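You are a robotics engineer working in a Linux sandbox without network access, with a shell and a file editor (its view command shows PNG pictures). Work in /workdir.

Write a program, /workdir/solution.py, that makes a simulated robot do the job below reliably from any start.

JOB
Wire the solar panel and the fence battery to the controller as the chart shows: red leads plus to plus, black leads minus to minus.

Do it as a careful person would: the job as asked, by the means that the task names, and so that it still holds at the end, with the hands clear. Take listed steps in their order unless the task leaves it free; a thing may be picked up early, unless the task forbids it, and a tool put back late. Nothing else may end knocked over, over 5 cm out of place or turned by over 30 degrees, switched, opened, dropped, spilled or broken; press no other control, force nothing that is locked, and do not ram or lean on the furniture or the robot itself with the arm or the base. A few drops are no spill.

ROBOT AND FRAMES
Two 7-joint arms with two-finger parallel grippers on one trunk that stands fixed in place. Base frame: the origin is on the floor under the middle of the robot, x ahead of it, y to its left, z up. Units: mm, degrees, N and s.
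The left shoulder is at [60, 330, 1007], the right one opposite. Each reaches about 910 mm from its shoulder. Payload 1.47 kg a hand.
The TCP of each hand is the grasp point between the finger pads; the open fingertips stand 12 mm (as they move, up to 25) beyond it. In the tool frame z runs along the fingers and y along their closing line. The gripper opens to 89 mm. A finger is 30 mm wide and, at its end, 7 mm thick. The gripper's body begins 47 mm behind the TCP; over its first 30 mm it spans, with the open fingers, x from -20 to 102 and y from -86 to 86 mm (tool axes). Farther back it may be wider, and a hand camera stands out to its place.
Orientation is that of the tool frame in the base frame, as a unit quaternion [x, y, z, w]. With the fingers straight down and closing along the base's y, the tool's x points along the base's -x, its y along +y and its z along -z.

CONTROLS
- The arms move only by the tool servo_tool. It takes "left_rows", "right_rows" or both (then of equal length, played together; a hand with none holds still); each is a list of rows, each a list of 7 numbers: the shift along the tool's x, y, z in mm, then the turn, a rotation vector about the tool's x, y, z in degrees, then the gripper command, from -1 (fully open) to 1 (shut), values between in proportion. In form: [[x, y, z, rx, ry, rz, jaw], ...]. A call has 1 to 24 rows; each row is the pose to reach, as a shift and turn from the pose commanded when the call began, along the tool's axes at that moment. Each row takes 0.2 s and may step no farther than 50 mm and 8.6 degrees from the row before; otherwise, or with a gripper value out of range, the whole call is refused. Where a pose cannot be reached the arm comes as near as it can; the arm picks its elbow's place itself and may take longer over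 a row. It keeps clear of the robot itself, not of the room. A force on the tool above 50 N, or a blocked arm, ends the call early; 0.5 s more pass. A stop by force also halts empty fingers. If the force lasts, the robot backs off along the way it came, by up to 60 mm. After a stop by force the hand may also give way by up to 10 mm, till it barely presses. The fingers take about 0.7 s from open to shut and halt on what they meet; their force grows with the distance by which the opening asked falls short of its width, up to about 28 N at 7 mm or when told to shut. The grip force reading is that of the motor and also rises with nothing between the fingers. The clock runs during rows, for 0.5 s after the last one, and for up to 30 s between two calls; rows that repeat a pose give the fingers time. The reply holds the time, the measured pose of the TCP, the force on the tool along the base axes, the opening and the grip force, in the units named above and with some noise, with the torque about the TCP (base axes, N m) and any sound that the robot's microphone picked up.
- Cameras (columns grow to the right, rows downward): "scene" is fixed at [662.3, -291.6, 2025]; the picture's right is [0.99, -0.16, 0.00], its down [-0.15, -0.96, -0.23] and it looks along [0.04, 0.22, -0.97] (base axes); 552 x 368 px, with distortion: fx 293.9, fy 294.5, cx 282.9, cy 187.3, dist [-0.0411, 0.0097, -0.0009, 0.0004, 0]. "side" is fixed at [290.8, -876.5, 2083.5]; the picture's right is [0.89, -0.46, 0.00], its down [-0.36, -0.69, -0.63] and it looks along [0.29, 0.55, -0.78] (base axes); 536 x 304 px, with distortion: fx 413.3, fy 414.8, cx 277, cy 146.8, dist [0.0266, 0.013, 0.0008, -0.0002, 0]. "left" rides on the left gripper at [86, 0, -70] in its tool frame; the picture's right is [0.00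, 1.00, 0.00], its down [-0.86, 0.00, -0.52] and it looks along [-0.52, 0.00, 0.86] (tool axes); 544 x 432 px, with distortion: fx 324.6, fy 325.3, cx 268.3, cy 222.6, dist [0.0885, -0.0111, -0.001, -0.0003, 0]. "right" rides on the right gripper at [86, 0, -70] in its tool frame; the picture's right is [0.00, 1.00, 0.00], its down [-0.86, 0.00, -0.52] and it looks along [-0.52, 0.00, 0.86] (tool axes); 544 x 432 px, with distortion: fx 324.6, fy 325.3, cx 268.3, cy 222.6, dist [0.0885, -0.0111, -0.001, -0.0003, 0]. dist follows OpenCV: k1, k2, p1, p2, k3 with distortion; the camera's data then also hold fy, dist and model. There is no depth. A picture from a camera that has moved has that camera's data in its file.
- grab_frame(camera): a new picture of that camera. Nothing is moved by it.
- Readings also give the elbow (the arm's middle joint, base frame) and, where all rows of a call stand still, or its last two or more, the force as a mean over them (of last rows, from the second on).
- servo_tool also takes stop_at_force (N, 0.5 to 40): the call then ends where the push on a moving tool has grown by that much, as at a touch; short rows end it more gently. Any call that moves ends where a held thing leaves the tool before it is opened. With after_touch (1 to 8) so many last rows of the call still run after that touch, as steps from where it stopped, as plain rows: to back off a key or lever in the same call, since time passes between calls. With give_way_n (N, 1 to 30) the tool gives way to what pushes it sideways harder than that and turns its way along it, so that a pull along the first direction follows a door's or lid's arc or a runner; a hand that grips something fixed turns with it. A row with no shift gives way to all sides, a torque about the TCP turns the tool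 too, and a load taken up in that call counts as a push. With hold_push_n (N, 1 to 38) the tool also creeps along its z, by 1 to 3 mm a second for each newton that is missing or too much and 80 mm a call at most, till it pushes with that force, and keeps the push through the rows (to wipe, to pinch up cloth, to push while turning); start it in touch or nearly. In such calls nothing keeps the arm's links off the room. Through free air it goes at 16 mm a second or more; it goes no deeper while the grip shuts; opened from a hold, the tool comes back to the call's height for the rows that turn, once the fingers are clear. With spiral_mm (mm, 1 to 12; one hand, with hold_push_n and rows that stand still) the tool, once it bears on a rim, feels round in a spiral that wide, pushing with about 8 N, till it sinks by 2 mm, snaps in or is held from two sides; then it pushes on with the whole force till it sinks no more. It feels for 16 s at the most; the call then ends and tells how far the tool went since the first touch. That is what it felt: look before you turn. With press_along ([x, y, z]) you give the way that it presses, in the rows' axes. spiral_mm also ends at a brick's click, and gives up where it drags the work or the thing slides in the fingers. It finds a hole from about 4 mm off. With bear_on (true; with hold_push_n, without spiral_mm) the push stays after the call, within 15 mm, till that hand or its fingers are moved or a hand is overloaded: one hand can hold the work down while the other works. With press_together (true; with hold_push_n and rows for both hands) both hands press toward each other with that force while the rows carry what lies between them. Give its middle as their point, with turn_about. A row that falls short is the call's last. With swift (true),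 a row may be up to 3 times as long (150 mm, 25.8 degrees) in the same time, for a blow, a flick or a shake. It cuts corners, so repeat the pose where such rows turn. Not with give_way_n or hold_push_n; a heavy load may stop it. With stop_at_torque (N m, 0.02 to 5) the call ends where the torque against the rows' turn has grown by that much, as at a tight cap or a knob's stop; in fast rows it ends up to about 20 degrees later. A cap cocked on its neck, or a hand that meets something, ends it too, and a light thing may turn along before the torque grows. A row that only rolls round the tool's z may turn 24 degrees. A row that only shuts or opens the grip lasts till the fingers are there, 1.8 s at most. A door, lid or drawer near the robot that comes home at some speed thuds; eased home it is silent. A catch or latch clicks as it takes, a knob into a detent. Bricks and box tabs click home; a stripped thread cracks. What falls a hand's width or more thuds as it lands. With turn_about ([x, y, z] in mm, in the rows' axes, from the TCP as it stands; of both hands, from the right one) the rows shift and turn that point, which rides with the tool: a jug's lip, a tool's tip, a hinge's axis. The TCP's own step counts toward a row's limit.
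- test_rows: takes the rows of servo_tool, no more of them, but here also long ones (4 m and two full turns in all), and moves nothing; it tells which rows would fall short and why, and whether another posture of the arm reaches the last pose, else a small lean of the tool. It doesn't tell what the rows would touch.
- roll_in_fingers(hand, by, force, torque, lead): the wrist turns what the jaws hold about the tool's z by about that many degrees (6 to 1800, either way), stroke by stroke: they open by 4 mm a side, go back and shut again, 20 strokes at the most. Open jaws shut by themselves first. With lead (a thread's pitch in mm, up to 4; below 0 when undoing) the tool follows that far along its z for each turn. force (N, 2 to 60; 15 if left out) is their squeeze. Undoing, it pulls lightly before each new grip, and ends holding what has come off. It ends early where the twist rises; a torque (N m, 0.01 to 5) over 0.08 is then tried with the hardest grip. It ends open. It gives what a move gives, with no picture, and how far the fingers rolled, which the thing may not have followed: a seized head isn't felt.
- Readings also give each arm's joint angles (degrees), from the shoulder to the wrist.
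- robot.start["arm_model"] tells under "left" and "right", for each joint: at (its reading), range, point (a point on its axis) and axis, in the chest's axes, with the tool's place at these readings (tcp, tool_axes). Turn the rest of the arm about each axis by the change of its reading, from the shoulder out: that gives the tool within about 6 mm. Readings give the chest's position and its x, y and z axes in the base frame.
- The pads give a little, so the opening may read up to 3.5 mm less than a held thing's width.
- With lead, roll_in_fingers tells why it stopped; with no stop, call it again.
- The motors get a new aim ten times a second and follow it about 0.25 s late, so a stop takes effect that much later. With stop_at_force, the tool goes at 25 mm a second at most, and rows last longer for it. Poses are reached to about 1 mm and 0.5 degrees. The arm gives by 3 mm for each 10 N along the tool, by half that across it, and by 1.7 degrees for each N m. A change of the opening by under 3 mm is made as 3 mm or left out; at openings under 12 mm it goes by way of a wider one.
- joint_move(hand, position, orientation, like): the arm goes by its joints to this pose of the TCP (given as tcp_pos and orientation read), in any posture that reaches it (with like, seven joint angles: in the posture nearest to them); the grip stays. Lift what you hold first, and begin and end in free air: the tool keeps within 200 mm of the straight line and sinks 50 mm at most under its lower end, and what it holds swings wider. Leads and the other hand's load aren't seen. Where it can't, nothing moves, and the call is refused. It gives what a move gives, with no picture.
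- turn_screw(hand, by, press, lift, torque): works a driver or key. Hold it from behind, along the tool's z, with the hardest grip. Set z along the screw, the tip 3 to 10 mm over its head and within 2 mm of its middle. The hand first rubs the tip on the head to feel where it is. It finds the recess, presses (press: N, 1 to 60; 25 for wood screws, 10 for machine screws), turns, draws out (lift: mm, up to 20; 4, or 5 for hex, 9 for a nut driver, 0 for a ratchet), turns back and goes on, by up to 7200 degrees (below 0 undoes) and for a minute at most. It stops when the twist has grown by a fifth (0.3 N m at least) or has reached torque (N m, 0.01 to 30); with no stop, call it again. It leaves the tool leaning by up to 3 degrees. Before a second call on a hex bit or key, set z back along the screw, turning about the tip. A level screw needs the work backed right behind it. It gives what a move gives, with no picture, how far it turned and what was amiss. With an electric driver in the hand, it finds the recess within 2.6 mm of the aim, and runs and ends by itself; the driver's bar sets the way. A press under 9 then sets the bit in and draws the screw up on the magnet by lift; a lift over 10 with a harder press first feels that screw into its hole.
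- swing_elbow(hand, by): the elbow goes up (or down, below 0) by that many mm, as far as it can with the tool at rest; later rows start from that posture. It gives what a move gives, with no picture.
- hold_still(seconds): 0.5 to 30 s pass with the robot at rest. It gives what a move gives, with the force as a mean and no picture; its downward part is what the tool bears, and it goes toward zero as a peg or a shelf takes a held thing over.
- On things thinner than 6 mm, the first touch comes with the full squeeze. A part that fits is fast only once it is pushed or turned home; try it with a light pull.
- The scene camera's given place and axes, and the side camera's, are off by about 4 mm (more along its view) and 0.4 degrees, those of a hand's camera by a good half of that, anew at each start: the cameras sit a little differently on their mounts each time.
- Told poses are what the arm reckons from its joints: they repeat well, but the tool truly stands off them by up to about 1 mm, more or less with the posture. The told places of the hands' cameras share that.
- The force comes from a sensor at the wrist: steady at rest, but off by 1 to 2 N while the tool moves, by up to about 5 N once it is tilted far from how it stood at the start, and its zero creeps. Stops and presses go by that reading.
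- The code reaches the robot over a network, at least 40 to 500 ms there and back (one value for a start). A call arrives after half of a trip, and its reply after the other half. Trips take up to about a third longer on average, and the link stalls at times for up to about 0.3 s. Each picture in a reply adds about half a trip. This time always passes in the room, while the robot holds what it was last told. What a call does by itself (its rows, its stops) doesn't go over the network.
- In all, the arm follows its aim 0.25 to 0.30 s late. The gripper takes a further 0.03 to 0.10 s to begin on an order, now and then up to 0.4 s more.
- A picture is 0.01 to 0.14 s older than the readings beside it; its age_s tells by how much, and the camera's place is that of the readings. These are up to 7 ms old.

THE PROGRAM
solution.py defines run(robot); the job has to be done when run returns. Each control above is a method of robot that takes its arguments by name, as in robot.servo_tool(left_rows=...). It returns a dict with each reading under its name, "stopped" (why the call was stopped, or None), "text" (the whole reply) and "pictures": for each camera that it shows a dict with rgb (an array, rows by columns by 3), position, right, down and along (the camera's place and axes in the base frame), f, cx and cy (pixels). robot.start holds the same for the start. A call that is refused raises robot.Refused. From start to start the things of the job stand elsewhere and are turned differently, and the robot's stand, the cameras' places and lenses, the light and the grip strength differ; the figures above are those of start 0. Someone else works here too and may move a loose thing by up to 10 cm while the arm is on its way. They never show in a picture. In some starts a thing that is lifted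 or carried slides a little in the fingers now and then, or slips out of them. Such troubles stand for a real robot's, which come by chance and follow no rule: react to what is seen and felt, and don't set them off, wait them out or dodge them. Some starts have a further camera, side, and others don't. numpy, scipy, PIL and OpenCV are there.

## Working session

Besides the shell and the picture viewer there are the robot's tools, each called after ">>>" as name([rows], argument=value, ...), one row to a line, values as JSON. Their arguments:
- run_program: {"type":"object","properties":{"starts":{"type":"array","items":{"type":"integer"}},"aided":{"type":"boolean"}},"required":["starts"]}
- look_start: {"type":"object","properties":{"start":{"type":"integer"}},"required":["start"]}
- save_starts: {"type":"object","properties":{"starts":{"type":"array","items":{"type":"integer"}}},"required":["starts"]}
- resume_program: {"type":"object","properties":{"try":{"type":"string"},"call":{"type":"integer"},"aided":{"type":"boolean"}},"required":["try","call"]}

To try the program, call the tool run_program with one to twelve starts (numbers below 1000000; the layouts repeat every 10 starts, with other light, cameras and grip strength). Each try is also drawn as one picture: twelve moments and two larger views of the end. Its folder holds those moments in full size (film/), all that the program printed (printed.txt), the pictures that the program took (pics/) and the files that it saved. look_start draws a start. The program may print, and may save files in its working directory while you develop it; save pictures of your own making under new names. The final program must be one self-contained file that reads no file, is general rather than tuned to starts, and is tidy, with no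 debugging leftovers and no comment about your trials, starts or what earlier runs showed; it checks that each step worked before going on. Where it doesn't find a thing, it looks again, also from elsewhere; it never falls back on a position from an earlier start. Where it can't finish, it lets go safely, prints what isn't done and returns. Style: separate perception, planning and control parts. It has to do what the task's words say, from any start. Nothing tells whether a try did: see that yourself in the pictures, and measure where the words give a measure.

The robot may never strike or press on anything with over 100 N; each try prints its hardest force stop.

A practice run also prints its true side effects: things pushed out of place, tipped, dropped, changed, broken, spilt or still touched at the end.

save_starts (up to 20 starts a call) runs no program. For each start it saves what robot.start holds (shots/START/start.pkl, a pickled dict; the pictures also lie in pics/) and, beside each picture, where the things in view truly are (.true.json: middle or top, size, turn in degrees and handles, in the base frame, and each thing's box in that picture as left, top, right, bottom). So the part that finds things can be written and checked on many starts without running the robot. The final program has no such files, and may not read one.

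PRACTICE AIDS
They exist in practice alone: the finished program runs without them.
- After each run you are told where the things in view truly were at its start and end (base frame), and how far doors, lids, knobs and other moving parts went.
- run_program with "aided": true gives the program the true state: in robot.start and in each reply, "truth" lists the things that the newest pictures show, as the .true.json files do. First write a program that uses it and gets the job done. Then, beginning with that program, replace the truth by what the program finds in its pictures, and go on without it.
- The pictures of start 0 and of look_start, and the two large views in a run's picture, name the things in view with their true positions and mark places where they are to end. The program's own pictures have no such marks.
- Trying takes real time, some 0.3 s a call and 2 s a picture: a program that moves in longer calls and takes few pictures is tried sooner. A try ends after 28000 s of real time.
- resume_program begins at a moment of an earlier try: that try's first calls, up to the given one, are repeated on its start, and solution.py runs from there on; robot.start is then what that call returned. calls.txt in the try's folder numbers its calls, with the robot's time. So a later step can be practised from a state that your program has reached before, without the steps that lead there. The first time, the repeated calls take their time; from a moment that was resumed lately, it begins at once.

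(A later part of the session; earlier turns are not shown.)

```bash
cd /workdir && ls && wc -l src/*.py && cat build.sh && cat dev.py
```

```text
build.sh
ctl.py
dev.py
ed.py
exp6.py
ins.py
kin.py
kit.py
layouts.py
lm.py
mont.py
old
pics
rm.py
runs
shots
solution.py
src
start0
t10.py
t11.py
t2.py
t3.py
t4.py
t5.py
t6.py
t7.py
t8.py
t9.py
tdev.py
tk.py
tk2.py
tk3.py
tplug.py
tpush.py
tr.py
view
x1.py
x2.py
x3.py
x4.py
  218 src/a_parts.py
  223 src/b_perception.py
  216 src/c_leads.py
  448 src/d_planning.py
  206 src/e_control.py
  377 src/f_job.py
 1688 total
#!/bin/bash
cd /workdir; python - "$@" <<'P'
import sys
parts=[open('src/%s.py'%n).read().strip('\n') for n in 'a_parts b_perception c_leads d_planning e_control f_job'.split()]
s='\n\n\n'.join(parts)+'\n'
for extra in sys.argv[1:]: s+=open(extra).read()
open('solution.py','w').write(s); compile(s,'solution.py','exec'); print(len(s.split('\n')),'lines')
P


# ---- development tracing ----
import pickle as _pk, time as _tm, traceback as _tb
_LOG=[]; _T={'t':0,'truth':[],'n':0,'pic':0}; _OUT=open('trace.txt','w')
def _p(*a):
    print('%4d %5.0fs'%(_T['n'],_T['t']),*a,file=_OUT,flush=True)
def _f(v):
    if isinstance(v,Plug): return 'P(%s %.0f s%.2f)'%(np.round(v.middle,1),v.heading,v.score)
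    if isinstance(v,Lead): return 'L(%s s%.2f)'%(' '.join(map(_f,v.plugs)),v.score)
    if isinstance(v,Device): return '%s(%s %.1f)'%(v.kind,np.round(v.face,1),v.heading)
    if isinstance(v,Socket): return 'S(%s %.1f)'%(np.round(v.mouth,1),v.heading)
    if isinstance(v,HandPose): return 'H(%s %.0f %.0f)'%(np.round(v.tcp),v.heading,v.tilt)
    if isinstance(v,Grasp): return 'G(%s %d)'%(_f(v.pose),v.opening)
    if isinstance(v,Handle): return 'Handle(%s hang %d %s)'%(np.round(v.point),v.hang,'plug' if v.plug else 'cord')
    if isinstance(v,Push): return 'Push(%d %.2f %d)'%(v.turn,v.bend,v.length)
    if isinstance(v,dict): return '{'+', '.join('%s:%s'%(k,_f(x)) for k,x in v.items())+'}'
    if isinstance(v,(list,tuple)): return '['+', '.join(map(_f,v))+']'
    if isinstance(v,np.ndarray): return str(np.round(v,1)) if v.size<6 else '..'
    if isinstance(v,float): return '%.1f'%v
    if isinstance(v,(str,int,np.integer,Terminal,bool,np.bool_,type(None))): return str(v)
    return '.'
def _truth():
    return ' '.join('%s%s/%d%s'%(t['name'][0] if 'plug' in t['name'] else 'BAT',[int(c) for c in t['centre']],wrapped(t['yaw']+90),'' if t['tilt'] in(0,90) else '~%d'%t['tilt']) for t in _T['truth'] if 'lead' not in t['name'])
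def _wrap(owner,name,before=False,truth=False):
    fn=getattr(owner,name,None) if owner else globals().get(name)
    if fn is None: return
    def w(*a,**k):
        if before: _p('>',name,*[x for x in map(_f,a) if x not in('.','..')])
        r=fn(*a,**k)
        if not before: _p('  ',name,'=',_f(r),('| '+_truth()) if truth else '')
        return r
    setattr(owner,name,w) if owner else globals().__setitem__(name,w)
for _n in 'mount_error find_devices tracked_battery caught_at take find_socket held_plug_offset plug_is_seated laying_poses release_pose'.split(): _wrap(None,_n,truth=_n in('tracked_battery',))
for _n in 'connect relay check_sockets recover insert'.split(): _wrap(Job,_n,before=True)
_wrap(None,'take',before=True); _wrap(None,'takeable_handle'); _wrap(Job,'find_leads',truth=True)
_wrap(BenchMap,'plug_near',truth=True); _wrap(BatteryPlanner,'pushes_aside'); _wrap(BatteryPlanner,'pushes_back')
Insertion.plug_in=Insertion.carry_out
for _n in 'plug_in find_hole push_home holds_against_pull'.split(): _wrap(Insertion,_n)
Insertion.carry_out=Insertion.plug_in
_call=Arm.call
def _c(s,control,**k):
    _T['n']+=1; _call(s,control,**k); r=s.reply; _T['t']=r['time_s']
    rows=k.get(s.name+'_rows'); heard=[l for l in r['text'].split('\n') if l.startswith('heard')]
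    small=rows and max(np.linalg.norm(x[:3]) for x in rows)<12
    if 'by' in k: _p('      elbow by %.0f'%k['by'],'left %.0f'%elbow_correction(s.elbow,s.pose,s.side),'q',np.round(r[s.name+'_joint angles']).astype(int),np.round(s.pose.tcp,1))
    if r['stopped'] or heard or small or np.linalg.norm(s.force)>6:
        _p('      .',np.round(s.pose.tcp,1),'f',s.force,'w',s.opening,(r['stopped'] or '')[:60],*heard,*[x for x in k if x=='spiral_mm'])
Arm.call=_c
_mv=Arm.move
def _m(s,*poses,**k):
    ok=_mv(s,*poses,**k)
    if not ok and not s.reply['stopped']: _p('   SHORT at',_f(s.pose),'q',np.round(s.reply[s.name+'_joint angles']),'goal',_f(list(poses)),[l for l in s.reply['text'].split('\n') if not l.startswith(('left_','right_','time','chest'))])
    return ok
Arm.move=_m
_rec=Job.recover; _T['set']=0
def _r(s,arm):
    _rec(s,arm); _T['set']+=1
    if _T['set']>=12: raise SystemError('too many setbacks')
Job.recover=_r
def _look(s):
    r=s.robot.grab_frame(camera=s.name); _T['n']+=1; _T['truth']=r.get('truth',[]); _T['pic']+=1; pic=r['pictures'][s.name]
    tag=[f.f_code.co_name for f in [x[0] for x in _tb.walk_stack(_tb.sys._getframe())][1:6] if f.f_code.co_name not in('w','look_at')][0]
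    _LOG.append(dict(tag=tag,n=_T['n'],pic=dict(pic),tcp=s.pose.tcp,tool=s.frame,opening=s.opening,err=s.mount_error,truth=_T['truth'],side=s.side))
    _p('   pic',_T['pic'],tag,_f(s.pose),'q',np.round(s.reply[s.name+'_joint angles']).astype(int))
    return View(pic,s.pose.tcp,s.frame,s.opening,s.mount_error)
Arm.look=_look
_run=run; _print=print
def run(robot):
    globals()['print']=lambda *a,**k:(_print(*a,**k),_p('!!',*a)) if 'file' not in k else _print(*a,**k)
    try: _run(robot)
    except SystemError as e: _print(e)
    finally: _print('TRUTH',_truth()); _pk.dump(_LOG,open('log.pkl','wb')); _print('time',_T['t'],'calls',_T['n'])
```

```bash
cd /workdir && cat src/a_parts.py src/b_perception.py
```

```text
"""Wire the solar panel and the fence battery to the charge controller.

The parts, in order: dimensions and geometry, perception (pictures to poses),
planning (poses to grasps, pushes and paths), control (arm motions) and the job.
Lengths are in mm, angles in degrees, forces in N, all in the robot's base frame.
"""
import itertools
from dataclasses import dataclass

import cv2
import numpy as np
from scipy.spatial.transform import Rotation

# ============================================================================
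# Dimensions and geometry
# ============================================================================

UP = np.array([0.0, 0.0, 1.0])
LEFT, RIGHT = 1, -1

SOCKET_HEIGHT = 38.0        # of every socket's axis over the bench
SOCKET_PITCH = 45.0         # plus (red disc, on the left) to minus (black disc)
CONTROLLER_PAIR = 52.5      # from the controller's middle to that of either socket pair
BATTERY_SIZE = (98.0, 151.0, 106.0)
PLUG_WIDTH = 14.0
PLUG_NOSE = 13.0            # from a plug's middle to the front of its body
PLUG_TIP = 27.0             # ... to the tip of its pin, and back to the end of its boot
CORD_WIDTH = 4.5
CORD_LENGTH = 345.0
CORD_STEP = 7.5             # between the points that describe a cord

CAMERA_PLACE = np.array([86.0, 0.0, -70.0])     # in the tool frame
CAMERA_TILT = 31.0                              # tool tilt at which the camera looks straight down
FULL_OPENING = 89.0


def direction(heading):
    """The level unit vector of a heading, or of each in an array."""
    angle = np.radians(heading)
    return np.stack([np.cos(angle), np.sin(angle), np.zeros_like(angle)], axis=-1)


def heading_of(vector):
    return np.degrees(np.arctan2(vector[..., 1], vector[..., 0]))


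def wrapped(angle):
    return (angle + 180.0) % 360.0 - 180.0


def level_frame(heading):
    return np.column_stack([direction(heading), direction(heading + 90.0), UP])


def level_distance(a, b):
    return np.linalg.norm((np.asarray(a) - b)[..., :2], axis=-1)


def at_height(point, height):
    return np.array([point[0], point[1], height])


def grid_points(xs, ys, z=0.0):
    return np.array([(x, y, z) for x in xs for y in ys], float)


def tool_frame(heading, tilt):
    """The tool's axes with its camera side toward a heading and the fingers tilted that way from straight down."""
    ahead, angle = direction(heading), np.radians(tilt)
    x, z = ahead * np.cos(angle) + UP * np.sin(angle), ahead * np.sin(angle) - UP * np.cos(angle)
    return np.stack([x, np.cross(z, x), z], axis=-1)


def make_boxes(*extents):
    """Boxes from (x0, x1, y0, y1, z0, z1), each as its middle and three half axes."""
    spans = np.array(extents, float).reshape(-1, 3, 2)
    halves = np.abs(spans[..., 1] - spans[..., 0]) / 2
    return np.concatenate([spans.mean(axis=2)[:, None], halves[:, None] * np.eye(3)], axis=1)


def placed(boxes, origin, frame):
    moved = boxes @ frame.T
    moved[:, 0] += origin
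    return moved


def corners(boxes):
    signs = np.array(list(itertools.product((-1, 1), repeat=3)))
    return boxes[:, :1] + signs @ boxes[:, 1:]


def box_gaps(first, second):
    """For each of the first boxes its least gap to the second ones, by separating axes; below 0 they overlap."""
    a, b = np.broadcast_arrays(first[:, None], second[None])
    crossed = np.cross(a[:, :, 1:, None], b[:, :, None, 1:]).reshape(*a.shape[:2], 9, 3)
    axes = np.concatenate([a[:, :, 1:], b[:, :, 1:], crossed], axis=2)
    axes /= np.linalg.norm(axes, axis=-1, keepdims=True) + 1e-9
    along = np.abs(np.concatenate([a[:, :, :1] - b[:, :, :1], a[:, :, 1:], b[:, :, 1:]], axis=2)
                   @ axes.swapaxes(2, 3))
    return (along[:, :, 0] - along[:, :, 1:].sum(axis=2)).max(axis=-1).min(axis=1)


def point_gaps(points, boxes):
    """The distance of each point (rows) from each box (columns)."""
    halves = np.linalg.norm(boxes[:, 1:], axis=-1)
    local = np.einsum('nbj,bij->nbi', points[:, None] - boxes[:, 0], boxes[:, 1:]) / halves
    return np.linalg.norm(np.maximum(np.abs(local) - halves, 0), axis=-1)


def fingertip_reach(opening):
    """How far the fingertips stand beyond the TCP."""
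    return 25.0 - 12.5 * (max(opening - 31.0, 0.0) / 58.0) ** 2


def hand_boxes(opening):
    """The hand's shape in the tool frame; the four finger boxes come first."""
    inner, tip = opening / 2, fingertip_reach(opening)
    fingers, links = [], []
    for side in (1, -1):
        fingers += [(-15, 15, side * inner, side * (inner + 7), tip - 10, tip),
                    (-16, 16, side * inner, side * (inner + 15), tip - 45, tip - 10)]
    for spread, low, high in ((31, -20, -28), (42, -28, -36), (52, -36, -65)):
        half = min(inner + spread, 86)
        links.append((-16, 16, -half, half, high, low))
    return make_boxes(*fingers, *links, (-30, 30, -52, 52, -80, -47), (-60, 40, -52, 52, -250, -80),
                      (65, 104, -18, 18, -95, -47))


DEVICE_SHAPES = {   # x into the socket face, y to the left of its middle, z from the bench
    'controller': make_boxes((0, 90, -111, 111, 0, 90), (25, 65, -130, 130, 0, 8)),
    'panel': make_boxes((0, 60, -56, 56, 0, 90), (10, 50, -75, 75, 0, 8), (50, 115, -78, 78, 0, 90),
                        (115, 180, -78, 78, 0, 150), (180, 250, -78, 78, 0, 215)),
    'battery': make_boxes((0, BATTERY_SIZE[0], -BATTERY_SIZE[1] / 2, BATTERY_SIZE[1] / 2, 0, BATTERY_SIZE[2])),
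}
PLUG_SHAPE = make_boxes((-15, PLUG_NOSE, -7, 7, -7, 7), (-PLUG_TIP, PLUG_TIP, -4, 4, -4, 4))


@dataclass
class HandPose:
    """A place of the TCP, with the heading and tilt of tool_frame."""
    tcp: np.ndarray
    heading: float
    tilt: float

    @property
    def frame(self):
        return tool_frame(self.heading, self.tilt)

    def shifted(self, shift):
        return HandPose(self.tcp + shift, self.heading, self.tilt)

    def at_height(self, height):
        return HandPose(at_height(self.tcp, height), self.heading, self.tilt)


@dataclass
class Plug:
    """A plug's middle, and the heading in which its pin points."""
    middle: np.ndarray
    heading: float
    score: float = 0.0

    @property
    def boot(self):
        return self.middle - PLUG_TIP * direction(self.heading)

    @property
    def boxes(self):
        return placed(PLUG_SHAPE, self.middle, level_frame(self.heading))


@dataclass
class Lead:
    """A lead's loose plugs, its cord as a row of points from the first one, and the seated plug it ends in, if any."""
    plugs: list
    cord: np.ndarray
    score: float = 0.0
    anchor: Plug = None

    @property
    def beyond_doubt(self):
        return self.score > 1.45 and all(plug.score > 0.7 for plug in self.plugs)

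    @property
    def points(self):
        tips = [plug.middle + k * direction(plug.heading) for plug in self.plugs for k in (-12, 8, 24)]
        return np.vstack([self.cord, *tips])


@dataclass
class Socket:
    """The mouth of a socket, and the heading in which a plug goes in."""
    mouth: np.ndarray
    heading: float
    colour: str

    @property
    def seated_plug(self):
        return Plug(self.mouth - PLUG_NOSE * direction(self.heading), self.heading)


@dataclass
class Device:
    """A box with sockets: the middle of its socket face at their height, and the heading into it."""
    kind: str
    face: np.ndarray
    heading: float

    @property
    def boxes(self):
        return placed(DEVICE_SHAPES[self.kind], self.face - SOCKET_HEIGHT * UP, level_frame(self.heading))

    def socket(self, colour, pair=0):
        """The plus (red) or minus (black) socket; on the controller, of its LEFT or RIGHT pair."""
        offset = pair * CONTROLLER_PAIR + (0.5 if colour == 'red' else -0.5) * SOCKET_PITCH
        return Socket(self.face + offset * direction(self.heading + 90.0), self.heading, colour)


# ============================================================================
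# Perception
# ============================================================================

class View:
    """A hand camera's picture, the colour cues drawn from it and what the fingers hide."""

    def __init__(self, picture, tcp, tool, opening, mount_error):
        self.tcp, self.tool = tcp, tool
        self.position = picture['position'] + tool @ mount_error
        self.axes = np.array([picture['right'], picture['down'], picture['along']], float)
        self.axes /= np.linalg.norm(self.axes, axis=1, keepdims=True)
        self.focal = np.array([picture['f'], picture.get('fy', picture['f'])])
        self.centre = np.array([picture['cx'], picture['cy']])
        self.distortion = np.array(picture.get('dist', np.zeros(5)), float)
        r, g, b = cv2.split(cv2.GaussianBlur(np.asarray(picture['rgb'], np.float32), (0, 0), 0.6))
        total = r + g + b + 30
        self.light = np.log(np.maximum(r, np.maximum(g, b)) + 10)
        self.red = (r - np.maximum(g, b)) / total
        self.yellow = (np.minimum(r, g) - b) / total
        self.green = (g - r) / total
        self.clear = np.ones_like(r)
        self.clear = self.clear_of(placed(hand_boxes(opening)[:4], tcp, tool))

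    def project(self, points):
        local = (points - self.position) @ self.axes.T
        plane = np.clip(local[..., :2] / np.maximum(local[..., 2:], 1.0), -1.5, 1.5)
        x, y = plane[..., 0], plane[..., 1]
        k1, k2, p1, p2, k3 = self.distortion
        r2 = x * x + y * y
        radial = 1 + r2 * (k1 + r2 * (k2 + r2 * k3))
        bent = np.stack([x * radial + 2 * p1 * x * y + p2 * (r2 + 2 * x * x),
                         y * radial + 2 * p2 * x * y + p1 * (r2 + 2 * y * y)], axis=-1)
        return bent * self.focal + self.centre

    def point_at(self, pixel, height):
        """Where a pixel's ray meets a level plane."""
        plane = ((np.asarray(pixel, float) - self.centre) / self.focal).reshape(1, 1, 2)
        ray = np.append(cv2.undistortPoints(plane, np.eye(3), self.distortion).ravel(), 1.0) @ self.axes
        return self.position + ray * (height - self.position[2]) / ray[2]

    def sample(self, points, *images):
        """The images' values where an array (rows, columns, 3) of points shows; 0 outside the picture."""
        pixels = self.project(points).astype(np.float32)
        return [cv2.remap(image, pixels, None, cv2.INTER_LINEAR) for image in images]

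    def clear_of(self, boxes):
        """A mask that is 1 where neither the fingers nor these boxes show."""
        clear = self.clear.copy()
        for outline in self.project(corners(boxes)):
            cv2.fillConvexPoly(clear, cv2.convexHull(np.round(outline).astype(np.int32)), 0)
        return cv2.erode(clear, np.ones((3, 3)), borderValue=0)

    def blobs(self, mask, least):
        """The middles of a mask's patches of at least so many pixels, the largest first."""
        _, _, stats, middles = cv2.connectedComponentsWithStats((mask & (self.clear > 0)).astype(np.uint8))
        areas = stats[1:, cv2.CC_STAT_AREA]
        return [middles[1 + i] for i in np.argsort(-areas) if areas[i] >= least]


def spread(poses, local):
    """Model points at each of many poses (x, y, z, heading): an array (poses, points, 3)."""
    ahead, left = direction(poses[:, 3])[:, None], direction(poses[:, 3] + 90.0)[:, None]
    return poses[:, None, :3] + local[:, :1] * ahead + local[:, 1:2] * left + local[:, 2:] * UP


def best_pose(score, pose, steps, counts):
    """The best of a grid of poses around one, with so many steps to each side, and its score."""
    offsets = [step * np.arange(-count, count + 1) for step, count in zip(steps, counts)]
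    poses = np.asarray(pose, float) + np.stack(np.meshgrid(*offsets), axis=-1).reshape(-1, len(steps))
    scores = score(poses)
    return poses[scores.argmax()], scores.max()


def polished(score, pose, steps, rounds=3):
    """A pose refined on ever finer grids, and its score; a step of 0 keeps that coordinate."""
    steps = np.array(steps, float)
    value = -np.inf
    for _ in range(rounds):
        for _ in range(8):
            before = value
            pose, value = best_pose(score, pose, steps, np.where(steps > 0, 2, 0))
            if value <= before:
                break
        steps /= 2
    return pose, value


def outline(*edges):
    """Points along straight edges (start, end, outward normal, count), and the normal at each."""
    points = np.vstack([np.linspace(start, end, count) for start, end, _, count in edges])
    normals = np.vstack([np.tile(normal, (count, 1)) for _, _, normal, count in edges])
    return points, normals.astype(float)


# ---- The camera's place on its mount ---------------------------------------

OPEN_FINGER_EDGES = outline(*[edge for s in (1, -1) for edge in (
    ((16, s * 47, 11.7), (16, s * 50, 11.7), (0, 0, 1), 6),
    ((16, s * 51.4, 10), (16, s * 51.4, 1), (0, s, 0), 6),
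    ((11, s * 44.4, 11), (-9, s * 44.4, 11), (0, -s, 0), 6),
    ((-14, s * 44.4, 6), (-14, s * 44.4, -13), (0, -s, 0), 6))])


def mount_error(views):
    """How far the camera truly sits from its told place (tool frame), from where the open fingers show."""
    points, normals = OPEN_FINGER_EDGES

    def scorer(band):
        def score(errors):
            total = 0.0
            for view in views:
                inner, outer = (view.sample(view.tcp + (points + k * band * normals - errors[:, None]) @ view.tool.T,
                                            view.light)[0] for k in (-1, 1))
                total += np.tanh(np.abs(outer - inner) / 0.5).mean(axis=1)
            return total / len(views)
        return score

    error, _ = best_pose(scorer(1.5), np.zeros(3), (1, 1, 1), (8, 8, 8))
    return polished(scorer(0.6), error, (0.5, 0.5, 0.5))


# ---- Sockets and devices ---------------------------------------------------

DISC_RADIUS = 13.0
DISC_RIM = np.array([(0, np.sin(a), np.cos(a)) for a in np.radians(np.arange(30, 331, 20))])
PAIR_DISCS = (('red', SOCKET_PITCH / 2), ('black', -SOCKET_PITCH / 2))


def disc_score(views, discs, band):
    """A score, 0 to 1, for poses of a face: how clearly the rims of its discs show."""
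    def score(poses):
        total = 0.0
        for view, (colour, offset) in itertools.product(views, discs):
            cue = view.red / 0.15 if colour == 'red' else view.light / -0.45
            (inner, seen_in), (outer, seen_out) = (
                view.sample(spread(poses, DISC_RIM * (DISC_RADIUS + k * band) + (0, offset, 0)), cue, view.clear)
                for k in (-1, 1))
            total += (np.tanh(inner - outer) * seen_in * seen_out).mean(axis=1)
        return total / (len(views) * len(discs))
    return score


def socket_pairs(view, heights):
    """The poses (x, y, z, heading) of all red discs in a view that have a black one to their right."""
    coarse, fine = disc_score([view], PAIR_DISCS, 3.5), disc_score([view], PAIR_DISCS, 1.5)
    pairs = []
    for pixel in view.blobs(view.red > 0.15, 40)[:20]:
        poses = np.array([[*(view.point_at(pixel, z) - PAIR_DISCS[0][1] * direction(heading + 90.0)), heading]
                          for z in heights for heading in np.arange(-180.0, 180.0, 5.0)])
        facing = np.einsum('ij,ij->i', poses[:, :3] - view.position, direction(poses[:, 3])) > 30
        pose, _ = polished(coarse, poses[(coarse(poses) * facing).argmax()], (1.5, 1.5, 0, 3), 2)
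        pose, value = polished(fine, pose, (0.8, 0.8, 0, 1.5), 2)
        if value > 0.55:
            pairs.append((value, pose))
    return [pose for _, pose in sorted(pairs, key=lambda pair: -pair[0])]


def device_behind(view, pose):
    """The device that a socket pair belongs to, told by its colours; None if they are unclear."""
    def colours(points):
        return view.sample(spread(pose[None], np.array(points, float)), view.yellow, view.green, view.clear)

    yellow, _, seen = colours([(0, y, z) for y in (-45, 0, 45) for z in (-22, -10, 5)])
    if np.median(yellow) > 0.1:
        return Device('battery', pose[:3], pose[3])
    greens = {}
    for pair in (LEFT, 0, RIGHT):
        _, green, seen = colours([(x, y - pair * 100, 50) for x in (6, 12, 18) for y in (-12, 0, 12)])
        greens[pair] = np.median(green) > 0.05 if seen.min() > 0.5 else None
    if greens[0] is None or (greens[0] and bool(greens[LEFT]) == bool(greens[RIGHT])):
        return None
    if not greens[0]:
        return Device('panel', pose[:3], pose[3])
    pair = LEFT if greens[LEFT] else RIGHT
    return Device('controller', pose[:3] - pair * CONTROLLER_PAIR * direction(pose[3] + 90.0), pose[3])


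def fitted_device(device, views, free_height=False):
    """A device's pose refined on all its discs in several views."""
    pairs = (LEFT, RIGHT) if device.kind == 'controller' else (0,)
    discs = [(colour, pair * CONTROLLER_PAIR + offset) for pair in pairs for colour, offset in PAIR_DISCS]
    pose = [*device.face, device.heading]
    for band, size in ((3.5, 2.0), (2.5, 1.0), (1.5, 0.8)):
        pose, _ = polished(disc_score(views, discs, band), pose, (size, size, size * free_height, size))
    return Device(device.kind, pose[:3], pose[3])


def find_devices(views, heights):
    """The devices that the views show, by kind. Given several socket heights to try, it measures that too."""
    found = {}
    for view in views:
        for pose in socket_pairs(view, heights):
            device = device_behind(view, pose)
            if device is not None:
                found.setdefault(device.kind, device)
    return {kind: fitted_device(device, views, len(heights) > 1) for kind, device in found.items()}


def find_socket(view, socket):
    """A free socket's pose refined from a near view; None if it is not about where it should be."""
    discs = [(socket.colour, 0.0)]
    pose, _ = best_pose(disc_score([view], discs, 3.0), [*socket.mouth, socket.heading], (1.5, 2, 0, 0), (5, 6, 0, 0))
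    pose, value = polished(disc_score([view], discs, 1.5), pose, (0.8, 0.8, 0, 0))
    return Socket(pose[:3], socket.heading, socket.colour) if value > 0.45 else None


def tracked_battery(view, battery):
    """The battery found again near where it stood, also with plugs in its sockets; None if it is not there."""
    discs = disc_score([view], PAIR_DISCS, 3.5)

    def score(poses):
        beside = spread(poses, np.array([(0, y, z) for y in (-45, 45) for z in (-12, 5)], float))
        return discs(poses) * (np.median(view.sample(beside, view.yellow)[0], axis=1) > 0.08)

    for count in (4, 52):
        pose, value = max((best_pose(score, [*battery.face, battery.heading + turn], (2.5, 2.5, 0, 0),
                                     (count, count, 0, 0)) for turn in np.arange(-40.0, 41.0, 10.0)),
                          key=lambda result: result[1])
        found = fitted_device(Device('battery', pose[:3], pose[3]), [view])
        if value > 0.3 and disc_score([view], PAIR_DISCS, 1.5)(np.array([[*found.face, found.heading]]))[0] > 0.45:
            return found
    return None
```

```bash
cd /workdir && cat src/c_leads.py
```

```text
# ---- Plugs and cords -------------------------------------------------------

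CELL = 1.5
BODY_EDGES = outline(*[edge for s in (1, -1) for edge in (
    ((-13, s * 7, 0), (11, s * 7, 0), (0, s, 0), 10),
    ((PLUG_NOSE, s * 3.5, 0), (PLUG_NOSE, s * 5, 0), (1, 0, 0), 3),
    ((-15, s * 5.5, 0), (-15, s * 5.5, 0), (-1, 0, 0), 1))])
BOOT_EDGES = outline(*[((-17, s * 4.2, 0), (-26, s * 3.2, 0), (0, s, 0), 4) for s in (1, -1)])
PIN_EDGES = outline(*[((16, s * 2, 0), (25, s * 2, 0), (0, s, 0), 4) for s in (1, -1)])
NOSE_EDGES = outline(*[edge for s in (1, -1) for edge in (
    ((PLUG_NOSE, s * 3, 5.5), (PLUG_NOSE, s * 5, 5.5), (1, 0, 0), 4),
    ((PLUG_NOSE - 2, s * 7, 5.5), (PLUG_NOSE - 4, s * 7, 5.5), (0, s, 0), 2),
    ((PLUG_NOSE + 3, s * 2, 0), (PLUG_TIP - 1, s * 2, 0), (0, s, 0), 5))])
PAST_NOSE_EDGES = outline(*[edge for s in (1, -1) for edge in (
    ((PLUG_NOSE + 2.5, s * 7, 5.5), (PLUG_NOSE + 6, s * 7, 5.5), (0, s, 0), 3),
    ((PLUG_TIP + 2, s * 2, 0), (PLUG_TIP + 5, s * 2, 0), (0, s, 0), 3))])
SEATED_EDGES = outline(*[edge for s in (1, -1) for edge in (
    ((-13, s * 7, 3), (2, s * 7, 3), (0, s, 0), 6),
    ((-19, s * 4, 0), (-26, s * 3.2, 0), (0, s, 0), 3))])


def edge_marks(view, poses, edges, lift=0.0, by_colour=False, band=1.2):
    """For each pose and edge point, up to 1: how clearly an edge, or a red one, shows there."""
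    points, normals = edges
    inner, middle, outer = (view.sample(spread(poses, points + lift * UP + k * band * normals),
                                        view.red if by_colour else view.light)[0] for k in (-1, 0, 1))
    return np.tanh((inner - outer) / 0.12 if by_colour else (np.abs(inner - middle) + np.abs(middle - outer)) / 0.5)


def plug_score(view, colour):
    """A score for poses of a lying plug: a clear outline round an even top, which its shadow lacks."""
    red = colour == 'red'
    top = grid_points(np.linspace(-11, 9, 8), np.linspace(-3, 3, 5), PLUG_WIDTH / 2)

    def score(poses):
        points, normals = BODY_EDGES
        outward = spread(poses, normals) - poses[:, None, :3]
        faces_camera = ((view.position - spread(poses, points)) * outward).sum(axis=-1) > 0
        body = np.maximum(edge_marks(view, poses, BODY_EDGES, 6, red),
                          edge_marks(view, poses, BODY_EDGES, -5.5, red) * faces_camera)
        marks = np.hstack([body, edge_marks(view, poses, BOOT_EDGES, 0, red), edge_marks(view, poses, PIN_EDGES)])
        uneven = np.ptp(view.sample(spread(poses, top), view.light)[0].reshape(len(poses), 8, 5), axis=2)
        return marks.mean(axis=1) - 0.3 * np.tanh(uneven / 0.5).mean(axis=1)
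    return score


def raised_marks(view, middles, frame, edges, band):
    """For each supposed middle of a plug off the bench, 0 to 1: how clearly these of its edges show, dark or lit."""
    points, normals = edges
    inner, outer = (np.array(view.sample(middles[:, None] + (points + k * band * normals) @ frame.T,
                                         view.light, view.red)) for k in (-1, 1))
    light, red = np.abs(inner - outer)
    return np.tanh(light / 0.35 + red / 0.2).mean(axis=1)


def held_plug_offset(view, middle, frame):
    """How far a held plug sits ahead and to the left of its supposed middle; None if its nose does not show."""
    points, normals = NOSE_EDGES
    if (view.position - middle) @ frame[:, 0] > PLUG_NOSE:      # from ahead, the nose's outline is its lower edge
        points = np.where(normals[:, :1] > 0, points * (1, 1, -1), points)

    def score(offsets):
        middles = middle + offsets @ frame.T
        return (raised_marks(view, middles, frame, (points, normals), 1.0)
                - 0.6 * raised_marks(view, middles, frame, PAST_NOSE_EDGES, 1.0) - 0.006 * np.abs(offsets[:, 0]))

    offset, value = best_pose(score, np.zeros(3), (0.5, 0.5, 0), (26, 5, 0))
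    return offset if value > 0.25 else None


def seated_score(view, socket):
    frame = level_frame(socket.heading)

    def score(offsets):
        return raised_marks(view, socket.seated_plug.middle + offsets @ frame.T, frame, SEATED_EDGES, 1.6)

    return best_pose(score, np.zeros(3), (1, 0.7, 0), (4, 6, 0))[1]


def plug_is_seated(view, socket):
    """Whether a plug stands in a socket."""
    return seated_score(view, socket) > 0.47


class BenchMap:
    """A view redrawn as from straight above, with an 'ink' that marks thin things of one colour."""

    def __init__(self, view, colour, bench, front, obstacles, seated, area):
        self.view, self.colour, self.bench, self.front = view, colour, bench, front
        self.seated = [self.apparent(plug) for plug in seated]
        self.origin = np.array([area[0], area[2]], float)
        x, y = np.meshgrid(np.arange(area[0], area[1], CELL), np.arange(area[2], area[3], CELL), indexing='ij')
        light, red, self.clear = view.sample(np.dstack([x, y, np.full_like(x, bench + 6)]),
                                             view.light, view.red, view.clear_of(obstacles))
        brush = cv2.getStructuringElement(cv2.MORPH_ELLIPSE, (23, 23))
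        ink = np.tanh(np.maximum(cv2.morphologyEx(red, cv2.MORPH_TOPHAT, brush) - 0.04, 0) / 0.12)
        if colour == 'black':
            ink = (1 - ink) * np.tanh(cv2.morphologyEx(light, cv2.MORPH_BLACKHAT, brush) / 0.5)
        self.ink = ink * self.clear

    def apparent(self, plug):
        """Where a plug above the bench shows on the map."""
        middle = self.view.point_at(self.view.project(plug.middle), self.bench + PLUG_WIDTH / 2)
        return Plug(middle, plug.heading)

    def values(self, image, points):
        cells = ((points[..., :2] - self.origin) / CELL)[..., ::-1].astype(np.float32)
        return cv2.remap(image, np.ascontiguousarray(cells), None, cv2.INTER_LINEAR)

    def stroke_end(self, poses):
        """A score for poses of a plug: ink on its body and cord, and none beside or ahead of it."""
        def ink(points):
            return self.values(self.ink, spread(poses, points))

        ahead = 36 * direction(np.linspace(-65.0, 65.0, 19))
        return (ink(grid_points((-10, -3, 4, 10), (-4, 0, 4))).mean(axis=1)
                + 0.4 * ink(grid_points((-22, -32, -42), (0,))).mean(axis=1)
                - 0.3 * ink(grid_points((-8, 6), (-15, 15))).mean(axis=1) - 0.6 * ink(ahead).max(axis=1))

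    def fitted_plug(self, guess):
        outline_score = plug_score(self.view, self.colour)

        def score(poses):
            return outline_score(poses) + 0.25 * self.stroke_end(poses)

        pose, _ = best_pose(score, [*guess.middle, guess.heading], (1.6, 1.6, 0, 7), (8, 8, 0, 3))
        pose, value = polished(score, pose, (0.8, 0.8, 0, 3), 2)
        return Plug(pose[:3], wrapped(pose[3]), float(value))

    def plug_near(self, guess):
        """The best fit of a plug about where one was seen before."""
        return max([self.fitted_plug(guess), *self.plugs(3)],
                   key=lambda plug: plug.score - 0.015 * max(level_distance(plug.middle, guess.middle) - 25, 0))

    def plugs(self, most=6):
        """The likeliest lying plugs, the best first."""
        cells = np.argwhere(cv2.blur(self.ink, (7, 7))[::2, ::2] > 0.35)
        cells = cells[self.origin[0] + 2 * CELL * cells[:, 0] > self.front][:30000]
        if not len(cells):
            return []
        spots = np.column_stack([self.origin + 2 * CELL * cells, np.full(len(cells), self.bench + PLUG_WIDTH / 2)])
        headings = np.arange(-180.0, 180.0, 15.0)
        answers = np.array([self.stroke_end(np.column_stack([spots, np.full(len(spots), heading)]))
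                            for heading in headings])
        best, found = answers.max(axis=0), []
        for plug in self.seated:
            best[level_distance(spots, plug.middle) < 25] = 0
        while len(found) < most and best.max() > 0.45:
            k = best.argmax()
            best[level_distance(spots, spots[k]) < 20] = 0
            found.append(self.fitted_plug(Plug(spots[k], headings[answers[:, k].argmax()])))
        found.sort(key=lambda plug: -plug.score)
        return [plug for k, plug in enumerate(found)
                if all(level_distance(plug.middle, better.middle) > 13 for better in found[:k])
                and all(level_distance(plug.middle, seated.middle) > 22 for seated in self.seated)]

    def cord(self, plug, length, goal=None):
        """The cord followed from a plug's boot, to another plug if one is given, and how well it shows."""
        turns = np.array([-24.0, -14.0, -7.0, 0.0, 7.0, 14.0, 24.0])
        paths = at_height(plug.boot, self.bench + CORD_WIDTH / 2)[None, None]
        headings, scores = np.array([plug.heading + 180.0]), np.zeros(1)
        count, ends = int(length / CORD_STEP), []
        for step in range(count + (0 if goal is None else 4)):
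            parent = np.repeat(np.arange(len(paths)), len(turns))
            turn = np.tile(turns, len(paths))
            headings = headings[parent] + turn
            tips = paths[parent, -1] + CORD_STEP * direction(headings)
            probes = spread(np.column_stack([tips, headings]),
                            np.array([(x, y, 0.0) for x in (-4, 0) for y in (0, -7, 7)]))
            ink, seen = self.values(self.ink, probes), self.values(self.clear, probes).mean(axis=1)
            scores = scores[parent] + ink @ np.tile([0.5, -0.2, -0.2], 2) + 0.15 * (1 - seen) - (turn / 45) ** 2
            ranks = scores.copy()
            if goal is not None:
                miss = level_distance(tips, goal.boot)
                ranks -= 0.3 * np.maximum(miss - CORD_STEP * (count + 2 - step), 0)
            order = np.argsort(-ranks)
            cells = np.column_stack([tips[order, :2] // 4, headings[order] % 360 // 12])
            keep = order[np.sort(np.unique(cells, axis=0, return_index=True)[1])[:400]]
            paths = np.concatenate([paths[parent[keep]], tips[keep, None]], axis=1)
            headings, scores = headings[keep], scores[keep]
            if goal is not None and step >= count - 6:
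                closed = scores - 0.4 * miss[keep] - 0.05 * np.abs(wrapped(headings - goal.heading))
                ends.append((closed.max() / (step + 1), paths[closed.argmax()]))
        value, path = max(ends, key=lambda end: end[0]) if ends else (scores[0] / count, paths[0])
        return path, value

    def lead(self, anchor=None):
        """The likeliest lead, or None: two loose plugs that a cord joins, or one joined to a seated anchor plug."""
        plugs = [plug for plug in self.plugs() if plug.score > 0.45][:4]
        leads = []
        for loose in itertools.combinations(plugs, 2 if anchor is None else 1):
            goal = loose[1] if anchor is None else self.apparent(anchor)
            if level_distance(loose[0].boot, goal.boot) < CORD_LENGTH:
                cord, value = self.cord(loose[0], CORD_LENGTH, goal)
                leads.append(Lead(list(loose), cord, value + np.mean([plug.score for plug in loose]), anchor))
        return max(leads, key=lambda lead: lead.score, default=None)

    def seated_lead(self, first, second):
        """The lead between two seated plugs, its cord rising to them from the bench."""
        cord, value = self.cord(self.apparent(first), CORD_LENGTH, self.apparent(second))
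        from_end = CORD_STEP * np.minimum(np.arange(len(cord)), np.arange(len(cord))[::-1])
        heights = (SOCKET_HEIGHT - CORD_WIDTH / 2) * np.clip(1.2 - from_end / 100, 0, 1)
        to_camera = self.view.position - cord
        return Lead([], cord + to_camera * (heights / to_camera[:, 2])[:, None], value + 1, second)

    def partial_lead(self, anchor=None):
        """The likeliest lead whose one end does not show, or None: a cord from a loose plug or from the anchor."""
        if anchor is not None:
            cord, value = self.cord(self.apparent(anchor), CORD_LENGTH)
            return Lead([], cord[::-1], value, anchor)
        leads = []
        for plug in [plug for plug in self.plugs() if plug.score > 0.55][:3]:
            cord, value = self.cord(plug, CORD_LENGTH)
            leads.append(Lead([plug], cord, value + plug.score - 0.7))
        return max(leads, key=lambda lead: lead.score, default=None)
```

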